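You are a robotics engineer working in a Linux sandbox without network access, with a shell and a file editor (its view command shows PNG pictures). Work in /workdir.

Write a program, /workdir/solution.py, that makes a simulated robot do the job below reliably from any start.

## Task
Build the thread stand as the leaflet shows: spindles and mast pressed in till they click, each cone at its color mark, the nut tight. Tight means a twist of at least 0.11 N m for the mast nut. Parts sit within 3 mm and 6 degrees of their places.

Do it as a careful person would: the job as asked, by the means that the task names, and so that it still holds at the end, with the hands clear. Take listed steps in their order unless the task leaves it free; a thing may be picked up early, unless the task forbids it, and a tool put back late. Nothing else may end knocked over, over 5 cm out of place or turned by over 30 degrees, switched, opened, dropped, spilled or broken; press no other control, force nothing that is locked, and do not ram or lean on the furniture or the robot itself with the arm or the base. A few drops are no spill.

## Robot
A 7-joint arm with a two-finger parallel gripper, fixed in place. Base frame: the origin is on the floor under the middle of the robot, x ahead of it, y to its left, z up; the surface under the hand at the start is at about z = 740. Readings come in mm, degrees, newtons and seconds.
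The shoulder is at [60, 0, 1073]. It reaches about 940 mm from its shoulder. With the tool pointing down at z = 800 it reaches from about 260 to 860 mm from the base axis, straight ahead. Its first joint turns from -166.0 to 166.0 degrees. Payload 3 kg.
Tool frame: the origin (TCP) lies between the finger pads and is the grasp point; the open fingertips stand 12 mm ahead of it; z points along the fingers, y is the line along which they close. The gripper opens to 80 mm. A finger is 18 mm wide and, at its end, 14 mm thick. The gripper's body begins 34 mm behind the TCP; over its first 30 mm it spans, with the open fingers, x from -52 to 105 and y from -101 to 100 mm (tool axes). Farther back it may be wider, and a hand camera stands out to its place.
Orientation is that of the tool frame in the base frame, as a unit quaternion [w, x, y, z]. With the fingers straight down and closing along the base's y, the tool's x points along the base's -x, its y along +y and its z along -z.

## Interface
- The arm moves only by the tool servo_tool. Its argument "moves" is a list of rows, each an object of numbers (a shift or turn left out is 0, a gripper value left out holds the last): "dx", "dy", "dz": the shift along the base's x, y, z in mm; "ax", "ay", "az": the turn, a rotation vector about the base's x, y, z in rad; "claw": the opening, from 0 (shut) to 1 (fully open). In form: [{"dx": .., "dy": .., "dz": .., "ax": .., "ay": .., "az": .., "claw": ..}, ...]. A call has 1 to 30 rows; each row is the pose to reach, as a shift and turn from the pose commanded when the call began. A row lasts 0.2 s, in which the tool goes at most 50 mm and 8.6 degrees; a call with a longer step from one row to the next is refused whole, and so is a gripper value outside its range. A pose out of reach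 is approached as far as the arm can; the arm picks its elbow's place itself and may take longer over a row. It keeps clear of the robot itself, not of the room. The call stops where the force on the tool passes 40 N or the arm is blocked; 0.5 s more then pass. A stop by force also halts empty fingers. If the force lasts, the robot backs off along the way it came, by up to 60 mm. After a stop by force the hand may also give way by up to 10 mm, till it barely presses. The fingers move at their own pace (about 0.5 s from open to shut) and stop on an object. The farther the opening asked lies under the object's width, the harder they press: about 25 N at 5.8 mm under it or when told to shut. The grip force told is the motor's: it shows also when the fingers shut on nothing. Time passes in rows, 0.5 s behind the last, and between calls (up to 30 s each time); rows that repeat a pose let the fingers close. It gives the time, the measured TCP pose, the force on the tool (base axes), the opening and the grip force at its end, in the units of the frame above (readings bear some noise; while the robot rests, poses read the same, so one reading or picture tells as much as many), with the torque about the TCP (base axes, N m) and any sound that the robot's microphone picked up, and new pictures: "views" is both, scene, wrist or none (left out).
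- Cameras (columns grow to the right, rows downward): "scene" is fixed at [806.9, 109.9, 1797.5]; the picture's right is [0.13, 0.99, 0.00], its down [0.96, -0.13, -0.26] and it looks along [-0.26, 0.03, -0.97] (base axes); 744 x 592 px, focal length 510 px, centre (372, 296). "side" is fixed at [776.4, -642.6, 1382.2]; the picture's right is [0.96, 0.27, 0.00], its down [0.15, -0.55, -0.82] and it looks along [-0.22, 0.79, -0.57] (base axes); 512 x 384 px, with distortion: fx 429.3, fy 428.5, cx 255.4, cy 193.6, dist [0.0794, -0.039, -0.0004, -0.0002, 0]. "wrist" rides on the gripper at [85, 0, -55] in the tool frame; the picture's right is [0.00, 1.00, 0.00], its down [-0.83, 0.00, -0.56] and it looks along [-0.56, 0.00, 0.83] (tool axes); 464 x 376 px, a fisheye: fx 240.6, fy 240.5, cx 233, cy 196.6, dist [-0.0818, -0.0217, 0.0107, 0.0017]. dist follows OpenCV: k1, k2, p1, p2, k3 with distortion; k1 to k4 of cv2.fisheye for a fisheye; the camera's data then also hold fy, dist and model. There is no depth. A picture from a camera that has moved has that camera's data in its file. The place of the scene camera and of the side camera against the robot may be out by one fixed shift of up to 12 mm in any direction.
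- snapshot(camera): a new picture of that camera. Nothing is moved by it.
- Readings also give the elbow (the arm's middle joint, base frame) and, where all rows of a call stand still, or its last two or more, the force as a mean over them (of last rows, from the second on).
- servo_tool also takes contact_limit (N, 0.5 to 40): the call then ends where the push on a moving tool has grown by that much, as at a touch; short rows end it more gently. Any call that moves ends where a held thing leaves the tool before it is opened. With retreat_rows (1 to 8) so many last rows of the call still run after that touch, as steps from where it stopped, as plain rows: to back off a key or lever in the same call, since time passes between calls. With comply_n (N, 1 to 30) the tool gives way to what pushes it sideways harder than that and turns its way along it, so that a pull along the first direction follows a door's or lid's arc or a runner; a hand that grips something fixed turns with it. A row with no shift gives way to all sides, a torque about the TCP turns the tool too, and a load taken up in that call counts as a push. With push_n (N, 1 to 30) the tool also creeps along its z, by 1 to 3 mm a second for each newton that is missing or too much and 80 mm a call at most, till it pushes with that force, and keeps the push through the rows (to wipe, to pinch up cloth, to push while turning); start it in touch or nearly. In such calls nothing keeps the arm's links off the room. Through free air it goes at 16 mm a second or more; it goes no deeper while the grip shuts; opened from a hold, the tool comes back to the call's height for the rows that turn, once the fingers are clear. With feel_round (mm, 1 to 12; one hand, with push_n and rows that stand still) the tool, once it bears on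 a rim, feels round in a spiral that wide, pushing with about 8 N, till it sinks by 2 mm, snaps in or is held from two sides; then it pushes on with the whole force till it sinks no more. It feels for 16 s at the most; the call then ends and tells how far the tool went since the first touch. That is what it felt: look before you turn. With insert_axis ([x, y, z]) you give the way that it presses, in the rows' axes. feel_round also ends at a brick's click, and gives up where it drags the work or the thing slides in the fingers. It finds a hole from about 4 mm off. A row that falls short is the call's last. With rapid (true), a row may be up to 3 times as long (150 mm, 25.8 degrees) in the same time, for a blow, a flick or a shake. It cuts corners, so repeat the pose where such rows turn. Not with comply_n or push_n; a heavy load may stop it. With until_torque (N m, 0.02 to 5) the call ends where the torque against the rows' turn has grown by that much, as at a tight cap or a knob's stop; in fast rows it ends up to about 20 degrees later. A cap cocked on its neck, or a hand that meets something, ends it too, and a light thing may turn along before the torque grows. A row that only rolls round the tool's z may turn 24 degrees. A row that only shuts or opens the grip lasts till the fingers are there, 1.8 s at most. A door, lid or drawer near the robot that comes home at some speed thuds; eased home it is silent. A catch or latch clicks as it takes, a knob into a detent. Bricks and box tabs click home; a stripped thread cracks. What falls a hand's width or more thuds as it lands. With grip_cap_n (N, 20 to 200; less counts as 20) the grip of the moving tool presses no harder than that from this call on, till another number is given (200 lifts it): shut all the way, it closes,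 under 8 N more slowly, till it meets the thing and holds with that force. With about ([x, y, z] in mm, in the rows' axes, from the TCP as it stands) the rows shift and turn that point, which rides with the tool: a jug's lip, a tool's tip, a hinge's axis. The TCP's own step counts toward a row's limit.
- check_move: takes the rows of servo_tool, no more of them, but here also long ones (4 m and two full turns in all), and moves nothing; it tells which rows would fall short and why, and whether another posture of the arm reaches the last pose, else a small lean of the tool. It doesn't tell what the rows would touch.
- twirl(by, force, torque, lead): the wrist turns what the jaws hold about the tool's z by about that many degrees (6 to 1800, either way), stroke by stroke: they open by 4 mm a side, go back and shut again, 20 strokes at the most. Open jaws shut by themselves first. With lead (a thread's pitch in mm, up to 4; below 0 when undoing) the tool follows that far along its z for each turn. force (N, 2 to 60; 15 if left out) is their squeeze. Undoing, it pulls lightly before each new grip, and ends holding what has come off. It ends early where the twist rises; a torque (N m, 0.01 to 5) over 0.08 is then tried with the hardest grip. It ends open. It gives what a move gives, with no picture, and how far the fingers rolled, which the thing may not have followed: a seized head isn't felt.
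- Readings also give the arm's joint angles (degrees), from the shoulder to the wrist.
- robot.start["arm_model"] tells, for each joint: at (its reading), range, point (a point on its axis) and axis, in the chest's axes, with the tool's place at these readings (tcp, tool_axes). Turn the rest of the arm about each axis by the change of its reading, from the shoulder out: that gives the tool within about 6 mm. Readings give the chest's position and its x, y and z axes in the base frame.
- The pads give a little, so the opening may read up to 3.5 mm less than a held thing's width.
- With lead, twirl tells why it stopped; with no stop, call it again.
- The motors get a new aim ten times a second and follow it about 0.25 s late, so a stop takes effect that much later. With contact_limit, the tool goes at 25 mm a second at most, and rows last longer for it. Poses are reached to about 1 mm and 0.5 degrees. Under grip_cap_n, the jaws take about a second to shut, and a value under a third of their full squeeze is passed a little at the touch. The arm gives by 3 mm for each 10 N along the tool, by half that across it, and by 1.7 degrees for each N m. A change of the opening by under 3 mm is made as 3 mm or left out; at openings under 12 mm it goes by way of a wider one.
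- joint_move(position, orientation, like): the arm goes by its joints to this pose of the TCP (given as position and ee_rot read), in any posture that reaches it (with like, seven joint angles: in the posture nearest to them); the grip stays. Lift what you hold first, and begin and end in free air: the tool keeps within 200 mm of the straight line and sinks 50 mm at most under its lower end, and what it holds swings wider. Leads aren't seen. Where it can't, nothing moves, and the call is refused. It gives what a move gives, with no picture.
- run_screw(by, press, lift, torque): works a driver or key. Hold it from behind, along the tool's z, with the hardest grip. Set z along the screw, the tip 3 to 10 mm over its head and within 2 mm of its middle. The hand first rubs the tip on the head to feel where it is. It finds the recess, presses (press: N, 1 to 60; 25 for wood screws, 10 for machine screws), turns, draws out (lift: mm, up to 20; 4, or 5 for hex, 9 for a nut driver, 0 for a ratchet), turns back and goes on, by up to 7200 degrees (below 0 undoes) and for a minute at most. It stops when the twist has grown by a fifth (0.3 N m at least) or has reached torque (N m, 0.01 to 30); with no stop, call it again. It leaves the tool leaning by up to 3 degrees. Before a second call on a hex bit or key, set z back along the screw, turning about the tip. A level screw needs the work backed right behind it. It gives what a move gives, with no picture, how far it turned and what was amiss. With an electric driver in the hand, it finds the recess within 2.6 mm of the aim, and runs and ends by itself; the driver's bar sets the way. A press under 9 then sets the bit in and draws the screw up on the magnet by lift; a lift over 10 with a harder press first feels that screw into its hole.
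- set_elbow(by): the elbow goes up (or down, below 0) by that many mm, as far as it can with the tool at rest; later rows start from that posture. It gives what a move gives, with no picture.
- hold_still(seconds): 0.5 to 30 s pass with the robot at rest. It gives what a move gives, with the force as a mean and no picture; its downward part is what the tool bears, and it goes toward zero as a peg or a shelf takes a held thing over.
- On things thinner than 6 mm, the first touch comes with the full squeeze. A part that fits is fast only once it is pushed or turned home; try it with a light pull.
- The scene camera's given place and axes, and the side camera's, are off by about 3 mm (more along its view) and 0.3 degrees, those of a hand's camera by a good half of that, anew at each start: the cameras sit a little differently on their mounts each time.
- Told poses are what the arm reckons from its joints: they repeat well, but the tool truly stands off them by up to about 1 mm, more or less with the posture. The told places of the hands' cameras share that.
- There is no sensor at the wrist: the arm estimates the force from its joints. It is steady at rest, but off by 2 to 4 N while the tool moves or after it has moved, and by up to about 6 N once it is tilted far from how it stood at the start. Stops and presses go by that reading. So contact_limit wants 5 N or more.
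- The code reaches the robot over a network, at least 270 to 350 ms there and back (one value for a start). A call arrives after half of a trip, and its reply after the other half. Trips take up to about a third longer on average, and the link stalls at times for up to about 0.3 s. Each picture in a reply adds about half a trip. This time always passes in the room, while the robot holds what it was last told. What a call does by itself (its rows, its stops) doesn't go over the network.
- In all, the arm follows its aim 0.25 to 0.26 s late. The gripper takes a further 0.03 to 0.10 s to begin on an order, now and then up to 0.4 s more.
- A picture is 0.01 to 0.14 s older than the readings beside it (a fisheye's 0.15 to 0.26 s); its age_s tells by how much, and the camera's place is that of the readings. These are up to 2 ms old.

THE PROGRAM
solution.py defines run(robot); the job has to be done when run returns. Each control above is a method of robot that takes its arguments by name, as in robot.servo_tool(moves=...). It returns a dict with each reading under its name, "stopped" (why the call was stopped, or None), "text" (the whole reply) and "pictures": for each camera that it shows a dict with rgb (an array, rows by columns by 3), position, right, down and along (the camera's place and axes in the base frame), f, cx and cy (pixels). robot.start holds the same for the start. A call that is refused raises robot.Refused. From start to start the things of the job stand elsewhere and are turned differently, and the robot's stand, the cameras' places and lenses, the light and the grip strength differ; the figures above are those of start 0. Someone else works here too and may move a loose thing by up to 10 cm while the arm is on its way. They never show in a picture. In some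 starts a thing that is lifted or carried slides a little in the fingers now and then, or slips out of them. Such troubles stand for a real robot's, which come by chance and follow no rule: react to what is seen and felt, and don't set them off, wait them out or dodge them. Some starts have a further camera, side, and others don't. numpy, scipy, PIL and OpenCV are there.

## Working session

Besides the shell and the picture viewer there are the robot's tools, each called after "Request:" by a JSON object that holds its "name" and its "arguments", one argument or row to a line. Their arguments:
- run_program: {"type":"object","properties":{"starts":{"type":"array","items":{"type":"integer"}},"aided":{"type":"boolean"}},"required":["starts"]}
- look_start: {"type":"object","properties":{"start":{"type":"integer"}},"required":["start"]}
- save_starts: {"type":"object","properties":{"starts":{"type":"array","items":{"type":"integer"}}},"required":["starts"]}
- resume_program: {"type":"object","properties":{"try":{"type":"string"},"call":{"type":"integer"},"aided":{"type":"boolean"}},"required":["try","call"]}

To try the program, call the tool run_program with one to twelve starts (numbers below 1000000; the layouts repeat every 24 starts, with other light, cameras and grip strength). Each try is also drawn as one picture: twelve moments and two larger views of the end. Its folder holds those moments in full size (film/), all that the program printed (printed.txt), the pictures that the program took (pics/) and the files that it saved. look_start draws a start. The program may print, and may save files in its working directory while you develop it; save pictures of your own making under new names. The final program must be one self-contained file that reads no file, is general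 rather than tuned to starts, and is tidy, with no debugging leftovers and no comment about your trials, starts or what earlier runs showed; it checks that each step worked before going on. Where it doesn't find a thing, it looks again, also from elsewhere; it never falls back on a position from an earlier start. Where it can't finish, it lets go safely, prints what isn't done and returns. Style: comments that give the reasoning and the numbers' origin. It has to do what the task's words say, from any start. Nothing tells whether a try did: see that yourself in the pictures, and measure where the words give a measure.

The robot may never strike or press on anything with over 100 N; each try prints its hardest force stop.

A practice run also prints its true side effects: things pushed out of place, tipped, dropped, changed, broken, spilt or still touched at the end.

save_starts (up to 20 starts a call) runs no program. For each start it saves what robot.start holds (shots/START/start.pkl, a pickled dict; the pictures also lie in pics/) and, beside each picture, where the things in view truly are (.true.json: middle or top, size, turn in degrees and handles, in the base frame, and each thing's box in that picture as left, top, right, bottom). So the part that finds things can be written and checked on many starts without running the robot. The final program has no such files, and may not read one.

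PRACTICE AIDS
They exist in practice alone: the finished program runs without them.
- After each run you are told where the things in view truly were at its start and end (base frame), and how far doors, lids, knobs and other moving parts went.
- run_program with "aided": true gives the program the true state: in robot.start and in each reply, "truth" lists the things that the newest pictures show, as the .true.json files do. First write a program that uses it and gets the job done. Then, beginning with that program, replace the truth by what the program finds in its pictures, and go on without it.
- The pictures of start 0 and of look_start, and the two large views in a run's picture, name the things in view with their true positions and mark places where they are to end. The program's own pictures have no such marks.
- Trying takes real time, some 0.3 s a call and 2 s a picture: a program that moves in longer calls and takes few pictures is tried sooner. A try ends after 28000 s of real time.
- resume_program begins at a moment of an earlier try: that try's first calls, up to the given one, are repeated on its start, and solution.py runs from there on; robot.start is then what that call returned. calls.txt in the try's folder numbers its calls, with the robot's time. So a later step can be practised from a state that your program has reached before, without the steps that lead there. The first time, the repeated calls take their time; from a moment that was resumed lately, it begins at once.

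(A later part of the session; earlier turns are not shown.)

```bash
cd /workdir && ls && wc -l src/*.py && cat src/a_base.py src/b_view.py
```

```text
build.sh
cal0.npy
cam.py
dev_wrap.py
ds.py
fake.py
lay.py
lib0.py
meas.py
mont.py
pics
prof.py
rd.py
runs
shots
show.sh
solution.py
src
start0
t.py
tail_cm.py
tail_data.py
v
  129 src/a_base.py
  201 src/b_view.py
  168 src/c_shapes.py
  218 src/d_fit.py
  208 src/e_arm.py
  130 src/f_space.py
   50 src/g_job.py
 1104 total
"""Builds the thread stand of the leaflet.

Order of work (the leaflet's): spindles, foam pads, cone holders, lower mast, cones, upper
mast, guide bar, nut.

Lengths are mm and angles degrees. Once the stand's base has been found, everything is
reckoned in the kit's frame: x along the row of spindle holes, y from that row toward the
leaflet, z up with the table at TABLE. The kit's dimensions were measured in close views of
the hand camera; where the kit stands and where its parts lie is found anew in every run.
"""
import heapq
from functools import cached_property, lru_cache
from itertools import islice, product

import cv2
import numpy as np
from scipy.optimize import least_squares
from scipy.spatial.transform import Rotation

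EX, EY, UP = np.eye(3)

TABLE, BOARD, BASE = 740.0, 749.0, 771.0           # heights of the three top faces
TABLE_AREA = (-555, 555, -340, 330)                # x from, x to, y from, y to
BOARD_AREA = (-405, 405, -285, 35)
BASE_AREA = (-152, 152, -161, -61)
RACK_AREA, RACK = (-402, -168, -25, 5), 767.0      # the block that the rods come in
SPINDLE_HOLES = np.array([[x, -127.0, BASE] for x in (-112.5, -37.5, 37.5, 112.5)])
MAST_HOLE = np.array([0.0, -81.0, BASE])
BASE_HOLES = np.vstack([SPINDLE_HOLES, MAST_HOLE])
HOLE_DEPTH = 16.0


class Failed(Exception):
    """A step did not work; the message says what was seen or felt."""


# ---------------------------------------------------------------------------- geometry

def unit(v):
    return v / (np.linalg.norm(v, axis=-1, keepdims=True) + 1e-12)


def length(v):
    return float(np.linalg.norm(v))


def turn(vector):
    """Matrix of a rotation vector given in degrees."""
    return Rotation.from_rotvec(vector, degrees=True).as_matrix()


def turn_between(start, end):
    """Rotation vector, in degrees, that takes one orientation to another."""
    return Rotation.from_matrix(end @ start.T).as_rotvec(degrees=True)


def angle_between(a, b):
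    return float(np.degrees(np.arctan2(length(np.cross(a, b)), a @ b)))


def swing(a, b):
    """Rotation vector of the least turn from direction a to direction b."""
    axis = np.cross(a, b)
    if length(axis) < 1e-9:
        axis = np.cross(a, EX + 0.1 * EY)
    return unit(axis) * angle_between(a, b)


def compass(heading):
    return np.array([np.cos(np.radians(heading)), np.sin(np.radians(heading)), 0.0])


def bearing(v):
    return float(np.degrees(np.arctan2(v[1], v[0])))


def wrap(angle, middle=0.0):
    return (angle - middle + 180) % 360 - 180 + middle


def hand_down(heading, tilt=0.0):
    """Tool axes with the fingers down and the hand camera facing along heading.

    A tilt above 0 makes the fingers point toward the heading, too.
    """
    ahead = compass(heading)
    across = np.cross(UP, ahead)
    return turn(-tilt * across) @ np.column_stack([-ahead, across, -UP])


def heading_and_lean(axes):
    """Splits tool axes into a heading and the lean (a rotation vector) away from plumb."""
    lean = swing(-UP, axes[:, 2])
    return bearing(-(turn(-lean) @ axes[:, 0])), lean


def inside(area, points, margin=0.0):
    x, y = points[..., 0], points[..., 1]
    return ((x > area[0] - margin) & (x < area[1] + margin)
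            & (y > area[2] - margin) & (y < area[3] + margin))


class Pose:
    """A frame: its origin, and its axes as the columns of a matrix."""

    def __init__(self, origin, axes):
        self.origin, self.axes = np.array(origin, float), np.array(axes, float)

    def __matmul__(self, other):
        return Pose(self.out(other.origin), self.axes @ other.axes)

    def inverse(self):
        return Pose(-self.origin @ self.axes, self.axes.T)

    def out(self, points):
        """From this frame to the one that it is given in."""
        return points @ self.axes.T + self.origin

    def into(self, points):
        return (points - self.origin) @ self.axes

    def shifted(self, by):
        return Pose(self.origin + by, self.axes)

    def at_height(self, z):
        return self.shifted((z - self.origin[2]) * UP)


IDENTITY = Pose(np.zeros(3), np.eye(3))


# ---------------------------------------------------------------------------- pictures

# Brightness and two colour differences. Taken of logarithms, they let shade cancel.
TONE = np.array([[1 / 3, 1 / 3, 1 / 3], [1.2, 0, -1.2], [0.8, -1.6, 0.8]], np.float32).T
DARK = 25           # added first, so that the grain in dark places makes no edges
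EDGE = 0.02         # the change of tone per pixel of a faint edge, about twice the grain's

# Hue and its half width, saturation, brightness. The board's wood has hue 34, saturation 0.4.
COLOURS = {"red": (-4, 16, (0.55, 1), (0.1, 9)), "orange": (21, 9, (0.58, 1), (0.55, 9)),
           "yellow": (48, 12, (0.65, 1), (0.2, 9)), "green": (120, 40, (0.35, 1), (0.08, 9)),
           "blue": (230, 30, (0.42, 1), (0.1, 9)), "dark": (0, 180, (0, 0.36), (0, 0.6)),
           "white": (0, 180, (0, 0.22), (0.55, 9))}


class View:
    """A picture with its camera (pinhole, radial or fisheye), placed in the kit's frame."""

    def __init__(self, picture, kit=IDENTITY, mount=np.zeros(6), white=np.ones(3)):
        self.picture, self.white = picture, white
        axes = np.column_stack([picture["right"], picture["down"], picture["along"]])
        told = Pose(picture["position"], Rotation.from_matrix(axes).as_matrix())
        self.pose = kit.inverse() @ told @ Pose(mount[:3], turn(mount[3:]))
        self.focal = np.array([picture["f"], picture.get("fy") or picture["f"]], float)
        self.centre = np.array([picture["cx"], picture["cy"]], float)
        self.fisheye = picture.get("model") == "fisheye"
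        self.dist = np.asarray(picture.get("dist", np.zeros(5)), float)
        self.hand = None            # the hand's blocks, where they may hide things

    @cached_property
    def rgb(self):
        return cv2.GaussianBlur(np.asarray(self.picture["rgb"], np.float32), (0, 0), 0.5)

    def project(self, points):
        q = self.pose.into(points)
        k = self.dist
        if self.fisheye:
            r = np.hypot(q[..., 0], q[..., 1]) + 1e-9
            t = np.minimum(np.arctan2(r, q[..., 2]), 1.4)
            s = t * t
            scale = t * (1 + s * (k[0] + s * (k[1] + s * (k[2] + s * k[3])))) / r
        else:
            depth = np.maximum(q[..., 2], 1.0)
            s = np.minimum((q[..., 0] ** 2 + q[..., 1] ** 2) / depth ** 2, 1.5)
            scale = (1 + s * (k[0] + s * (k[1] + s * k[4]))) / depth
        return q[..., :2] * scale[..., None] * self.focal + self.centre

    def shows(self, pixels):
        """Which pixels lie in the picture and, for the fisheye, in its image circle."""
        rows, columns = self.rgb.shape[:2]
        ok = inside((0, columns - 1, 0, rows - 1), pixels, -3)
        if self.fisheye:
            ok &= np.linalg.norm(pixels - self.centre, axis=-1) < 0.92 * self.focal[0]
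        return ok

    def colours(self, pixels):
        return sample(self.rgb, pixels)

    @cached_property
    def edges(self):
        return edge_field(self.rgb)

    @cached_property
    def hsv(self):
        """Colours without the light's cast, and brightness against most of the picture's."""
        balanced = cv2.GaussianBlur(self.rgb, (0, 0), 1.0) / self.white * self.white.mean()
        hsv = cv2.cvtColor(balanced.astype(np.float32), cv2.COLOR_RGB2HSV)
        rows, columns = hsv.shape[:2]
        hsv[..., 2] /= np.percentile(hsv[rows // 9:2 * rows // 3, columns // 5:-columns // 5, 2], 70)
        return hsv

    def has_colour(self, colour, points):
        """Whether the picture has this colour where the points show (0 to 1)."""
        hue, width, (s_low, s_high), (v_low, v_high) = COLOURS[colour]
        h, s, v = np.moveaxis(self.hsv, 2, 0)
        mask = (abs(wrap(h - hue)) <= width) & (s >= s_low) & (s <= s_high) & (v > v_low) & (v < v_high)
        return sample(mask.astype(np.float32), self.project(points))


def edge_field(rgb):
    """Each pixel's edge as a vector at twice its angle, near 1 long at a clear edge."""
    tone = np.log(cv2.GaussianBlur(rgb, (0, 0), 0.7) + DARK) @ TONE
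    gx, gy = (cv2.Sobel(tone, cv2.CV_32F, i, 1 - i) / 8 for i in (1, 0))
    xx, yy, xy = (cv2.GaussianBlur(v.sum(axis=2), (0, 0), 0.8) for v in (gx * gx, gy * gy, gx * gy))
    return np.dstack([xx - yy, 2 * xy]) / (xx + yy + EDGE ** 2)[..., None]


def sample(image, pixels):
    """Values of an image between its pixels."""
    flat = pixels.reshape(-1, pixels.shape[-2], 2).astype(np.float32)
    values = cv2.remap(image, flat, None, cv2.INTER_LINEAR, borderMode=cv2.BORDER_REPLICATE)
    return values.reshape(pixels.shape[:-1] + image.shape[2:])


class Plan:
    """A picture redrawn to scale on a level plane; columns run along x and rows along y."""

    def __init__(self, view, area, z, step):
        self.corner, self.step = np.array([area[0], area[2], z], float), step
        x, y = np.meshgrid(np.arange(area[0], area[1], step), np.arange(area[2], area[3], step))
        self.points = np.dstack([x, y, np.full_like(x, z)]).astype(float)
        pixels = view.project(self.points)
        self.rgb, self.valid = view.colours(pixels), view.shows(pixels)

    def point(self, column, row):
        return self.corner + self.step * np.array([column, row, 0.0])


def disc(radius):
    size = 2 * int(round(radius)) + 1
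    return cv2.getStructuringElement(cv2.MORPH_ELLIPSE, (size, size))


def dark_holes(view, area, z, diameter):
    """Middles of round dark holes in a bright level face."""
    plan = Plan(view, area, z, diameter / 12)
    grey = cv2.GaussianBlur(plan.rgb.mean(axis=2), (0, 0), 1.0)
    # Closing with a disc wider than the hole gives the brightness of the face round it.
    depth = 1 - grey / (cv2.morphologyEx(grey, cv2.MORPH_CLOSE, disc(11)) + 1)
    count, labels, stats, _ = cv2.connectedComponentsWithStats(
        ((depth > 0.4) & plan.valid).astype(np.uint8))
    holes = []
    for i in range(1, count):
        _, _, width, height, size = stats[i]
        if 35 < size < 230 and max(width, height) < 1.4 * min(width, height) \
                and size > 0.62 * width * height:
            rows, columns = np.nonzero(cv2.dilate((labels == i).astype(np.uint8), disc(2)))
            weight = np.clip(depth[rows, columns] - 0.2, 0, 0.35)
            holes.append(plan.point(columns @ weight / weight.sum(), rows @ weight / weight.sum()))
    return np.array(holes).reshape(-1, 3)


def match_holes(found, pattern, tolerance):
    """Lays a rigid pattern of holes on the found ones; gives pairs (pattern index, point)."""
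    best, best_cost = [], np.inf
    for i, j in zip(*np.triu_indices(len(pattern), 1)):
        span = pattern[j] - pattern[i]
        gaps = np.linalg.norm(found[:, None] - found[None], axis=-1)
        for a, b in zip(*np.nonzero(abs(gaps - length(span)) < tolerance)):
            axes = turn(UP * (bearing(found[b] - found[a]) - bearing(span)))
            laid = (pattern - (pattern[i] + pattern[j]) / 2) @ axes.T + (found[a] + found[b]) / 2
            miss = np.linalg.norm(laid[:, None] - found[None], axis=-1)
            # Of two equal matches, the one that turns the pattern less wins.
            cost = np.minimum(miss.min(axis=1), tolerance).sum() + 0.2 * tolerance * (1 - axes[0, 0])
            if cost < best_cost:
                best_cost = cost
                best = [(k, found[m.argmin()]) for k, m in enumerate(miss) if m.min() < tolerance]
    return best


def kit_in_scene(view):
    """The kit's frame as the scene camera shows it, and how well it matches (up to 1).

    The wooden board with the white base and bar on it is matched at every turn. Wood is
    told from the grey table and the white parts by red exceeding blue.
    """
    step, half = 6.0, 450
    plan = Plan(view, (-600, 1500, -1350, 1350), BOARD + 8, step)
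    red, blue = plan.rgb[..., 0], plan.rgb[..., 2]
    warmth = cv2.GaussianBlur((red - blue) / (red + blue + 60) * plan.valid, (0, 0), 1.0)
    x, y = np.meshgrid(*[np.arange(-half, half + 1, step)] * 2)
    middle = np.array([0.0, (BOARD_AREA[2] + BOARD_AREA[3]) / 2, 0.0])
    best = (-1.0, IDENTITY)
    for yaw in range(0, 360, 3):
        axes = turn(UP * yaw)
        points = np.dstack([x, y, 0 * x]) @ axes + middle
        white = inside(BASE_AREA, points) | inside((-130, 130, -11, 11), points)
        wood = inside(BOARD_AREA, points) & ~white
        used = inside(BOARD_AREA, points, 36)
        template = ((wood - wood[used].mean()) * used).astype(np.float32)
        match = cv2.matchTemplate(warmth, template, cv2.TM_CCORR)
        _, _, _, (column, row) = cv2.minMaxLoc(match)
        patch = warmth[row:row + len(x), column:column + len(x)]
        quality = np.corrcoef(patch[used], template[used])[0, 1]
        origin = plan.point(column, row) + [half, half, 0] - axes @ middle
        kit = Pose([origin[0], origin[1], 0], axes)
        # The leaflet faces whoever works here, so the robot is in front of the board.
        if quality > best[0] and kit.into(np.zeros(3))[1] < BOARD_AREA[2]:
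            best = (quality, kit)
    return best[1], best[0]


def calibrate(sightings, kit):
    """Fits the kit's place and turn, and the hand camera's mount, to sightings of the base's holes.

    The kit's height is kept, as pictures from above can't tell it from the mount's. The
    spreads that hold the mount are the stated ones (2 mm, more along the view, 0.2 degrees). Also gives the
    error that is left, in pixels.
    """
    def frames(x):
        return kit @ Pose([x[0], x[1], 0], turn(UP * x[2])), x[3:]

    def misses(x):
        frame, mount = frames(x)
        pixels = [(View(picture, frame, mount).project(BASE_HOLES[index]) - seen).ravel() / 0.5
                  for picture, index, seen in sightings]
        return np.concatenate(pixels + [x[3:6] / [2, 2, 4], x[6:] / 0.2])

    best = least_squares(misses, np.zeros(9), loss="soft_l1", f_scale=2.0)
    return *frames(best.x), 0.5 * float(np.sqrt(np.mean(best.fun[:-6] ** 2)))
```

```bash
cd /workdir && cat src/c_shapes.py src/d_fit.py
```

```text
# ---------------------------------------------------------------------------- shapes

class Block:
    """A box, given by its limits (x from, x to, y from, y to, z from, z to) in a frame."""

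    def __init__(self, limits, frame=IDENTITY):
        low, high = np.array(limits[::2], float), np.array(limits[1::2], float)
        self.half = (high - low) / 2
        self.pose = frame @ Pose((high + low) / 2, np.eye(3))

    def distance(self, points):
        q = abs(self.pose.into(points)) - self.half
        return np.linalg.norm(np.maximum(q, 0), axis=-1) + np.minimum(q.max(axis=-1), 0)

    def skin(self, spacing):
        """Points on its faces."""
        ticks = [np.linspace(-h, h, int(np.ceil(2 * h / spacing)) + 1) for h in self.half]
        grid = np.stack(np.meshgrid(*ticks), axis=-1).reshape(-1, 3)
        return self.pose.out(grid[(abs(grid) > self.half - 1e-6).any(axis=1)])


class Kind:
    """A round part: its outline as (height, radius) from the foot up, and its bores' radii."""

    def __init__(self, name, colour, profile, bores=(0, 0)):
        self.name, self.colour, self.bores = name, colour, bores
        self.heights, self.radii = np.array(profile, float).T
        self.height = self.heights[-1]

    def radius(self, height):
        return np.interp(height, self.heights, self.radii)


SPINDLE = Kind("spindle", None, [(0, 2.5), (2, 4), (84, 4), (91, 2.5)])
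LOWER_MAST = Kind("lower mast", "dark", [(0, 3.5), (16, 4), (16.1, 6.8), (116, 6.8)], (0, 4.7))
UPPER_MAST = Kind("upper mast", None,
                  [(0, 3.5), (16, 4), (16.1, 5.9), (116, 5.9), (116.1, 3), (132.5, 3)])
PAD = Kind("foam pad", "dark", [(0, 26), (8, 26)], (5.2, 5.2))
HOLDER = Kind("cone holder", "white", [(0, 16.4), (37.8, 11.3)], (4.1, 4.1))
NUT = Kind("nut", "orange", [(0, 12.5), (16, 12.5)], (2.9, 2.9))
CONES = {colour: Kind(colour + " cone", colour, [(0, 27.9), (94.6, 19.5), (99, 12), (106, 11.2)],
                      (17, 8.6)) for colour in ("red", "yellow", "green", "blue")}


class Part:
    """A round part somewhere. Its pose has the origin at its middle and z toward its top."""

    def __init__(self, kind, middle, axis=UP):
        self.kind = kind
        self.pose = Pose(middle, turn(swing(UP, np.asarray(axis, float))))

    @classmethod
    def standing(cls, kind, foot):
        return cls(kind, np.asarray(foot, float) + UP * kind.height / 2)

    @property
    def middle(self):
        return self.pose.origin

    @property
    def axis(self):
        return self.pose.axes[:, 2]

    @property
    def tilt(self):
        return angle_between(self.axis, UP)

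    def point(self, height):
        """The point of its axis so far above its foot."""
        return self.middle + self.axis * (height - self.kind.height / 2)

    def moved(self, frame):
        return Part(self.kind, frame.out(self.middle), frame.axes @ self.axis)

    def distance(self, points):
        q = self.pose.into(points)
        half = self.kind.height / 2
        radial = np.hypot(q[..., 0], q[..., 1]) - self.kind.radius(q[..., 2] + half)
        axial = abs(q[..., 2]) - half
        return (np.hypot(np.maximum(radial, 0), np.maximum(axial, 0))
                + np.minimum(np.maximum(radial, axial), 0))

    def skin(self, spacing):
        heights = np.linspace(0, self.kind.height, int(self.kind.height / spacing) + 2)
        angles = np.radians(np.arange(0, 360, 30))
        h, a = (v.ravel() for v in np.meshgrid(heights, angles))
        r = self.kind.radius(h)
        return self.pose.out(np.c_[r * np.cos(a), r * np.sin(a), h - self.kind.height / 2])

    def outline(self, eye, spacing=2.5):
        """Points and tangents of the edges that face the eye, and which of them are bold.

        Outlines against the background and the rims of bores are bold; a crease between two
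        faces that are both in sight may show little.
        """
        kind = self.kind
        eye = self.pose.into(eye) + UP * kind.height / 2
        away, toward = np.hypot(eye[0], eye[1]), np.arctan2(eye[1], eye[0])
        h = np.r_[0, kind.heights, kind.height]
        r = np.r_[kind.bores[0], kind.radii, kind.bores[1]]
        normal = unit(np.c_[np.diff(h), -np.diff(r)])       # of each face: outward, upward
        # A face is in sight at the angles a from the eye's side where gain * cos(a) > bar.
        gain = normal[:, 0] * away
        bar = normal[:, 0] * r[:-1] - normal[:, 1] * (eye[2] - h[:-1])
        rows = []
        for i in np.nonzero(r)[0]:
            a = np.linspace(0, 2 * np.pi, int(np.clip(6.3 * r[i] / spacing, 14, 48)), False)
            faces = [j for j in (i - 1, i) if 0 <= j < len(gain)]
            in_sight = sum((gain[j] * np.cos(a) > bar[j]).astype(int) for j in faces)
            a, bold = a[in_sight > 0] + toward, in_sight[in_sight > 0] == 1
            rows.append(np.c_[r[i] * np.cos(a), r[i] * np.sin(a), h[i] + 0 * a,
                              -np.sin(a), np.cos(a), 0 * a, bold])
        for j in np.nonzero((abs(bar) < abs(gain)) & (np.diff(h) > 2))[0]:
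            count = int(np.clip((h[j + 1] - h[j]) / spacing, 2, 24))
            t = (np.arange(count)[:, None] + 0.5) / count
            for a in toward + np.array([-1, 1]) * np.arccos(bar[j] / gain[j]):
                start, end = (np.array([r[k] * np.cos(a), r[k] * np.sin(a), h[k]])
                              for k in (j, j + 1))
                rows.append(np.c_[start + t * (end - start),
                                  np.tile(np.r_[unit(end - start), 1], (count, 1))])
        rows = np.vstack(rows)
        return (self.pose.out(rows[:, :3] - UP * kind.height / 2),
                rows[:, 3:6] @ self.pose.axes.T, rows[:, 6] > 0)


def hand_blocks(opening, frame=IDENTITY):
    """The gripper in the tool's frame: (fingers, body, hand camera).

    The sizes are the stated ones, told apart into boxes from pictures of the hand.
    """
    fingers = []
    for side in (-1, 1):
        for inner, outer, z in ((0, 14, (-5, 12)), (2, 20, (-20, -5)), (4, 26, (-34, -20))):
            y = sorted(side * (opening / 2 + v) for v in (inner, outer))
            fingers.append(Block((-9.5, 9.5, *y, *z), frame))
    body = [Block(limits, frame) for limits in (
        (-21, 21, -102, 102, -50, -34), (-30, 30, -103, 103, -120, -50),
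        (-52, -30, -16, 16, -87, -42))]
    return fingers, body, [Block((30, 110, -16, 16, -95, -47), frame)]


def fixtures():
    """What stays where it is. The table is taken to go on, as the robot's stand is as high."""
    # The leaflet leans back by 32 degrees from the board's rear edge.
    leaflet = Block((-213, 213, 0, 60, -10, 302), Pose([0, 34, BOARD], turn(-32 * EX)))
    rests = [Block((x - 7, x + 7, -18, 18, BOARD, 769)) for x in (-100, 100)]
    return [Block((-3000, 3000, -3000, 3000, 0, TABLE)), Block((*BOARD_AREA, 700, BOARD)),
            Block((*BASE_AREA, 700, BASE)), Block((*RACK_AREA, 700, RACK)), leaflet, *rests]


def floor_under(points):
    """The height of the table, board, rack or base under points."""
    z = np.full(points.shape[:-1], TABLE)
    for area, top in ((BOARD_AREA, BOARD), (RACK_AREA, RACK), (BASE_AREA, BASE)):
        z = np.where(inside(area, points), top, z)
    return z


def clearance(points, things, most=60.0):
    """The least distance from points to things, counted up to most."""
    middle = (points.min(axis=0) + points.max(axis=0)) / 2
    reach = np.linalg.norm(points - middle, axis=1).max()
    for thing in things:
        if thing.distance(middle) - reach < most:
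            most = min(most, thing.distance(points).min())
    return float(most)


# ---------------------------------------------------------------------------- seeing parts

def edges_in(view, part, covers=()):
    """The part's edges that the view shows: points, tangents, and which of them are bold."""
    eye = view.pose.origin
    points, tangents, bold = part.outline(eye)
    shown = view.shows(view.project(points))
    toward = unit(eye - points)[:, None]
    # Walk from each point toward the camera and see whether something is in the way.
    shown &= part.distance(points[:, None] + toward * np.array([[3], [8], [20]])).min(axis=1) > -0.7
    steps = np.linspace(0.01, 0.95, 40)[:, None]
    rays = points[:, None] + (eye - points)[:, None] * steps
    middle_ray = part.middle + (eye - part.middle) * steps
    for cover in [*covers, *(view.hand or ())]:
        if cover.distance(middle_ray).min() < part.kind.height / 2 + part.kind.radii.max():
            shown &= cover.distance(rays).min(axis=1) > 0.3
    return points[shown], tangents[shown], bold[shown], bold[shown].sum() / max(bold.sum(), 1)


def normals_in(view, points, tangents):
    pixels = view.project(points)
    along = unit(view.project(points + 0.2 * tangents) - pixels)
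    return pixels, np.c_[-along[:, 1], along[:, 0]]


def likeness(views, part, covers=(), shifts=np.zeros((1, 3))):
    """How well the pictures' edges follow the part's bold ones (up to 1), for each shift."""
    total, weights = np.zeros(len(shifts)), 0.5
    for view in views:
        points, tangents, bold, share = edges_in(view, part, covers)
        if bold.sum() < 8:
            continue
        pixels, n = normals_in(view, points[bold], tangents[bold])
        doubled = np.c_[n[:, 0] ** 2 - n[:, 1] ** 2, 2 * n[:, 0] * n[:, 1]]
        seen = sample(view.edges, view.project(points[bold] + shifts[:, None]))
        total += share * (seen * doubled).sum(axis=2).mean(axis=1)
        weights += share
    return total / max(weights - 0.5, 0.6)


def slide(views, part, reach, covers=(), ways=(EX, EY)):
    """The best place for the part within reach along two ways, and its likeness there."""
    ticks = np.linspace(-reach, reach, 2 * int(min(reach / 1.2, 12)) + 1)
    shifts = np.array(list(product(ticks, ticks))) @ np.array(ways)
    scores = likeness(views, part, covers, shifts)
    best = (scores - 0.04 * (np.linalg.norm(shifts, axis=1) / reach) ** 2).argmax()
    return Part(part.kind, part.middle + shifts[best], part.axis), float(scores[best])


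def nearest_edges(view, pixels, normals, reach):
    """How far along each normal the picture's edge lies (pixels), and how clear it is."""
    ticks = np.arange(-reach - 1.5, reach + 1.6, 0.5)
    along = normals[:, ::-1] * [1, -1]
    across = pixels[:, None] + normals[:, None] * ticks[:, None]
    rgb = sum(view.colours(across + k * along[:, None]) for k in (-1, 0, 1)) / 3
    # No logarithm here: it would pull each edge toward its dark side.
    tone = rgb / (rgb.mean(axis=1, keepdims=True) + DARK) @ TONE
    change = np.linalg.norm(tone[:, 4:] - tone[:, :-4], axis=2) / 2
    ticks = ticks[2:-2]
    middle = change[:, 1:-1]
    peak = (middle >= change[:, :-2]) & (middle >= change[:, 2:])
    clear = middle ** 2 / (middle ** 2 + (1.5 * EDGE) ** 2) * peak
    i = (clear * middle ** 0.25 * np.exp(-0.5 * (ticks[1:-1] / reach) ** 2)).argmax(axis=1)
    rows = np.arange(len(i))
    before, at, after = (change[rows, i + k] for k in range(3))
    between = np.clip((after - before) / (2 * (2 * at - before - after) + 1e-9), -0.5, 0.5)
    return ticks[i + 1] + 0.5 * between, clear[rows, i]


def fit(views, guess, spread, covers=(), frame=np.eye(3), pivot=None, reaches=(4, 3, 2, 2, 1.5)):
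    """Moves a part till its edges lie on those of the pictures.

    spread says how far it may stray from the guess: three shifts and three turns (about the
    pivot, else its middle) along the axes of the frame.
    """
    pivot = guess.middle if pivot is None else pivot

    def motion(x):
        axes = turn(frame @ x[3:])
        return Pose(pivot + frame @ x[:3] - axes @ pivot, axes)

    x, hold = np.zeros(6), np.diag(1 / np.array(spread, float) ** 2)
    for reach in reaches:
        now = motion(x)
        nudges = [motion(x + 0.1 * e) @ now.inverse() for e in np.eye(6)]
        rates, misses, weights = [np.zeros((0, 6))], [[]], [[]]
        for view in views:
            points, tangents, bold, _ = edges_in(view, guess.moved(now), covers)
            if len(points) >= 8:
                pixels, normals = normals_in(view, points, tangents)
                miss, clear = nearest_edges(view, pixels, normals, reach)
                rates.append(np.column_stack([((view.project(nudge.out(points)) - pixels)
                                               * normals).sum(axis=1) / 0.1 for nudge in nudges]))
                misses.append(miss)
                weights.append(clear * np.where(bold, 1, 0.5))
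        rates, misses, weights = np.vstack(rates), np.concatenate(misses), np.concatenate(weights)
        step = np.zeros(6)
        for _ in range(4):      # edges that lie far off belong to something else
            w = weights / (1 + ((misses - rates @ step) / (reach / 3)) ** 2)
            step = np.linalg.solve((rates.T * w) @ rates + hold, rates.T @ (w * misses) - hold @ x)
        x += step
    return guess.moved(motion(x))


def nearest_views(views, point, most=3):
    """The views that show the point from nearest, clear of the fingers."""
    def shown(view):
        ray = point + (view.pose.origin - point) * np.linspace(0.02, 0.98, 60)[:, None]
        return view.shows(view.project(point)) and clearance(ray, view.hand or (), 3) > 2
    return sorted(filter(shown, views), key=lambda view: length(view.pose.origin - point))[:most]


def resting_poses(kind, place):
    """How a part may rest with its middle over a place: (standing or leaning, fallen over)."""
    half, foot = kind.height / 2, kind.radii[0]
    ring = np.array([compass(a) for a in range(0, 360, 30)])
    floors = floor_under(place + ring * (foot + 5))
    place = place * [1, 1, 0]
    up = [Part(kind, place + UP * (floor + half)) for floor in np.unique(floors)]
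    if np.ptp(floors) > 0:      # one side on a step, leaning away from it
        downhill = unit((floors.mean() - floors) @ ring)
        for tilt in np.radians([12, 20]):
            z = floors.min() + foot * np.sin(tilt) + half * np.cos(tilt)
            up.append(Part(kind, place + UP * z, np.cos(tilt) * UP + np.sin(tilt) * downhill))
    floor, fallen = float(floor_under(place)), []
    if kind is HOLDER:
        fallen.append(Part(kind, place + UP * (floor + half), -UP))
    if kind is not PAD:         # a tapered part lies with its narrow end lower
        taper = (kind.radius(0.2 * kind.height) - kind.radius(0.8 * kind.height)) / (1.2 * half)
        fallen += [Part(kind, place + UP * (floor + kind.radius(half)),
                        unit(compass(a) - taper * UP)) for a in range(0, 360, 15)]
    return up, fallen


def settle(views, part, covers=()):
    """Fits a part that is nearly placed. One that stands on a floor is held to stand on it."""
    free = fit(views, part, (4, 4, 3, 8, 8, 8), covers)
    foot = free.point(0)
    floor = floor_under(foot + np.array([EX, -EX, EY, -EY]) * 0.35 * part.kind.radii[0])
    if free.tilt < 9 and np.ptp(floor) == 0 and abs(foot[2] - floor[0]) < 4:
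        standing = Part(part.kind, [*free.middle[:2], floor[0] + part.kind.height / 2])
        standing = fit(views, standing, (3, 3, 0.4, 0.01, 0.01, 1), covers)
        score, free_score = (likeness(views, p, covers)[0] for p in (standing, free))
        if free.tilt < 4 or score > free_score - 0.02:
            return standing, score
    return free, likeness(views, free, covers)[0]


def colour_share(views, part):
    """How much of the part's body has its kind's colour."""
    kind = part.kind
    if kind.colour is None:
        return 1.0
    points = np.array([part.point(h) + part.pose.axes @ compass(a) * 0.7 * kind.radius(h)
                       for h in kind.height * np.array([0.25, 0.5, 0.7]) for a in range(0, 360, 45)])
    return max(float(view.has_colour(kind.colour, points).mean()) for view in views)


def recognise(views, kind, place, reach, covers=()):
    """The part of this kind that best explains the pictures round a place, and its likeness."""
    views = nearest_views(views, place)
    best = (None, 0.0)
    for poses in resting_poses(kind, place) if views else ():
        tried = sorted((slide(views, pose, reach, covers) for pose in poses), key=lambda t: -t[1])
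        for part, score in tried[:3]:
            if score > max(0.2, best[1] - 0.3):
                part, score = settle(views, part, covers)
                if score > best[1] and colour_share(views, part) > 0.5:
                    best = (part, score)
        if best[1] > SURE:
            break
    return best


SEEN, SURE = 0.55, 0.72     # likeness: a part scores about 0.85, and what isn't one under 0.45


def likely_places(views, kind, area):
    """Yields places where the kind's colour gathers, the likeliest first."""
    step = 3.0
    heights = (15, 80) if kind.height > 100 and kind.radii[0] > 20 else (0.7 * kind.radii[0] - 5,)
    total = weights = 0
    for view, height in product(views, heights):
        plan = Plan(view, area, BOARD + height, step)
        sign = view.has_colour(kind.colour, plan.points)
        if kind.colour == "white":
            # The table and base are pale, too, but a part has edges running all ways round it.
            edges = edge_field(plan.rgb)
            every_way = (cv2.GaussianBlur(np.linalg.norm(edges, axis=2), (0, 0), 4.5)
                         - np.linalg.norm(cv2.GaussianBlur(edges, (0, 0), 4.5), axis=2))
            sign = cv2.blur(sign, (7, 7)) * every_way * 3
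        weight = plan.valid / np.linalg.norm(plan.points - view.pose.origin, axis=2) ** 3
        if view.hand:       # the lower third of the hand camera's picture is full of fingers
            weight = weight * (view.project(plan.points)[..., 1] < 0.66 * len(view.rgb))
        total, weights = total + weight * sign, weights + weight
    sign = cv2.GaussianBlur(total / (weights + 1e-12), (0, 0), 0.5 * kind.radii.max() / step)
    while sign.max() > 0.2:
        row, column = np.unravel_index(sign.argmax(), sign.shape)
        cv2.circle(sign, (int(column), int(row)), int(max(20, kind.radii.max()) / step), 0, -1)
        yield plan.point(column, row) * [1, 1, 0] + UP * (BOARD + 10)


def discover(views, kind, area, known, wanted):
    """Parts of a kind in an area that aren't among the known things; stops at so many."""
    found, tries = [], 0
    for place in likely_places(views, kind, area):
        if len(found) >= wanted or tries >= 8 + 2 * wanted:
            break
        column = place + np.outer((-8, 0, 15), UP)
        if clearance(column, known + found, 5) < 4:
            continue
        tries += 1
        part, score = recognise(views, kind, place, 12, known + found)
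        if score > SEEN and clearance(part.middle[None], known + found, 9) > 3:
            found.append(part)
    return found
```

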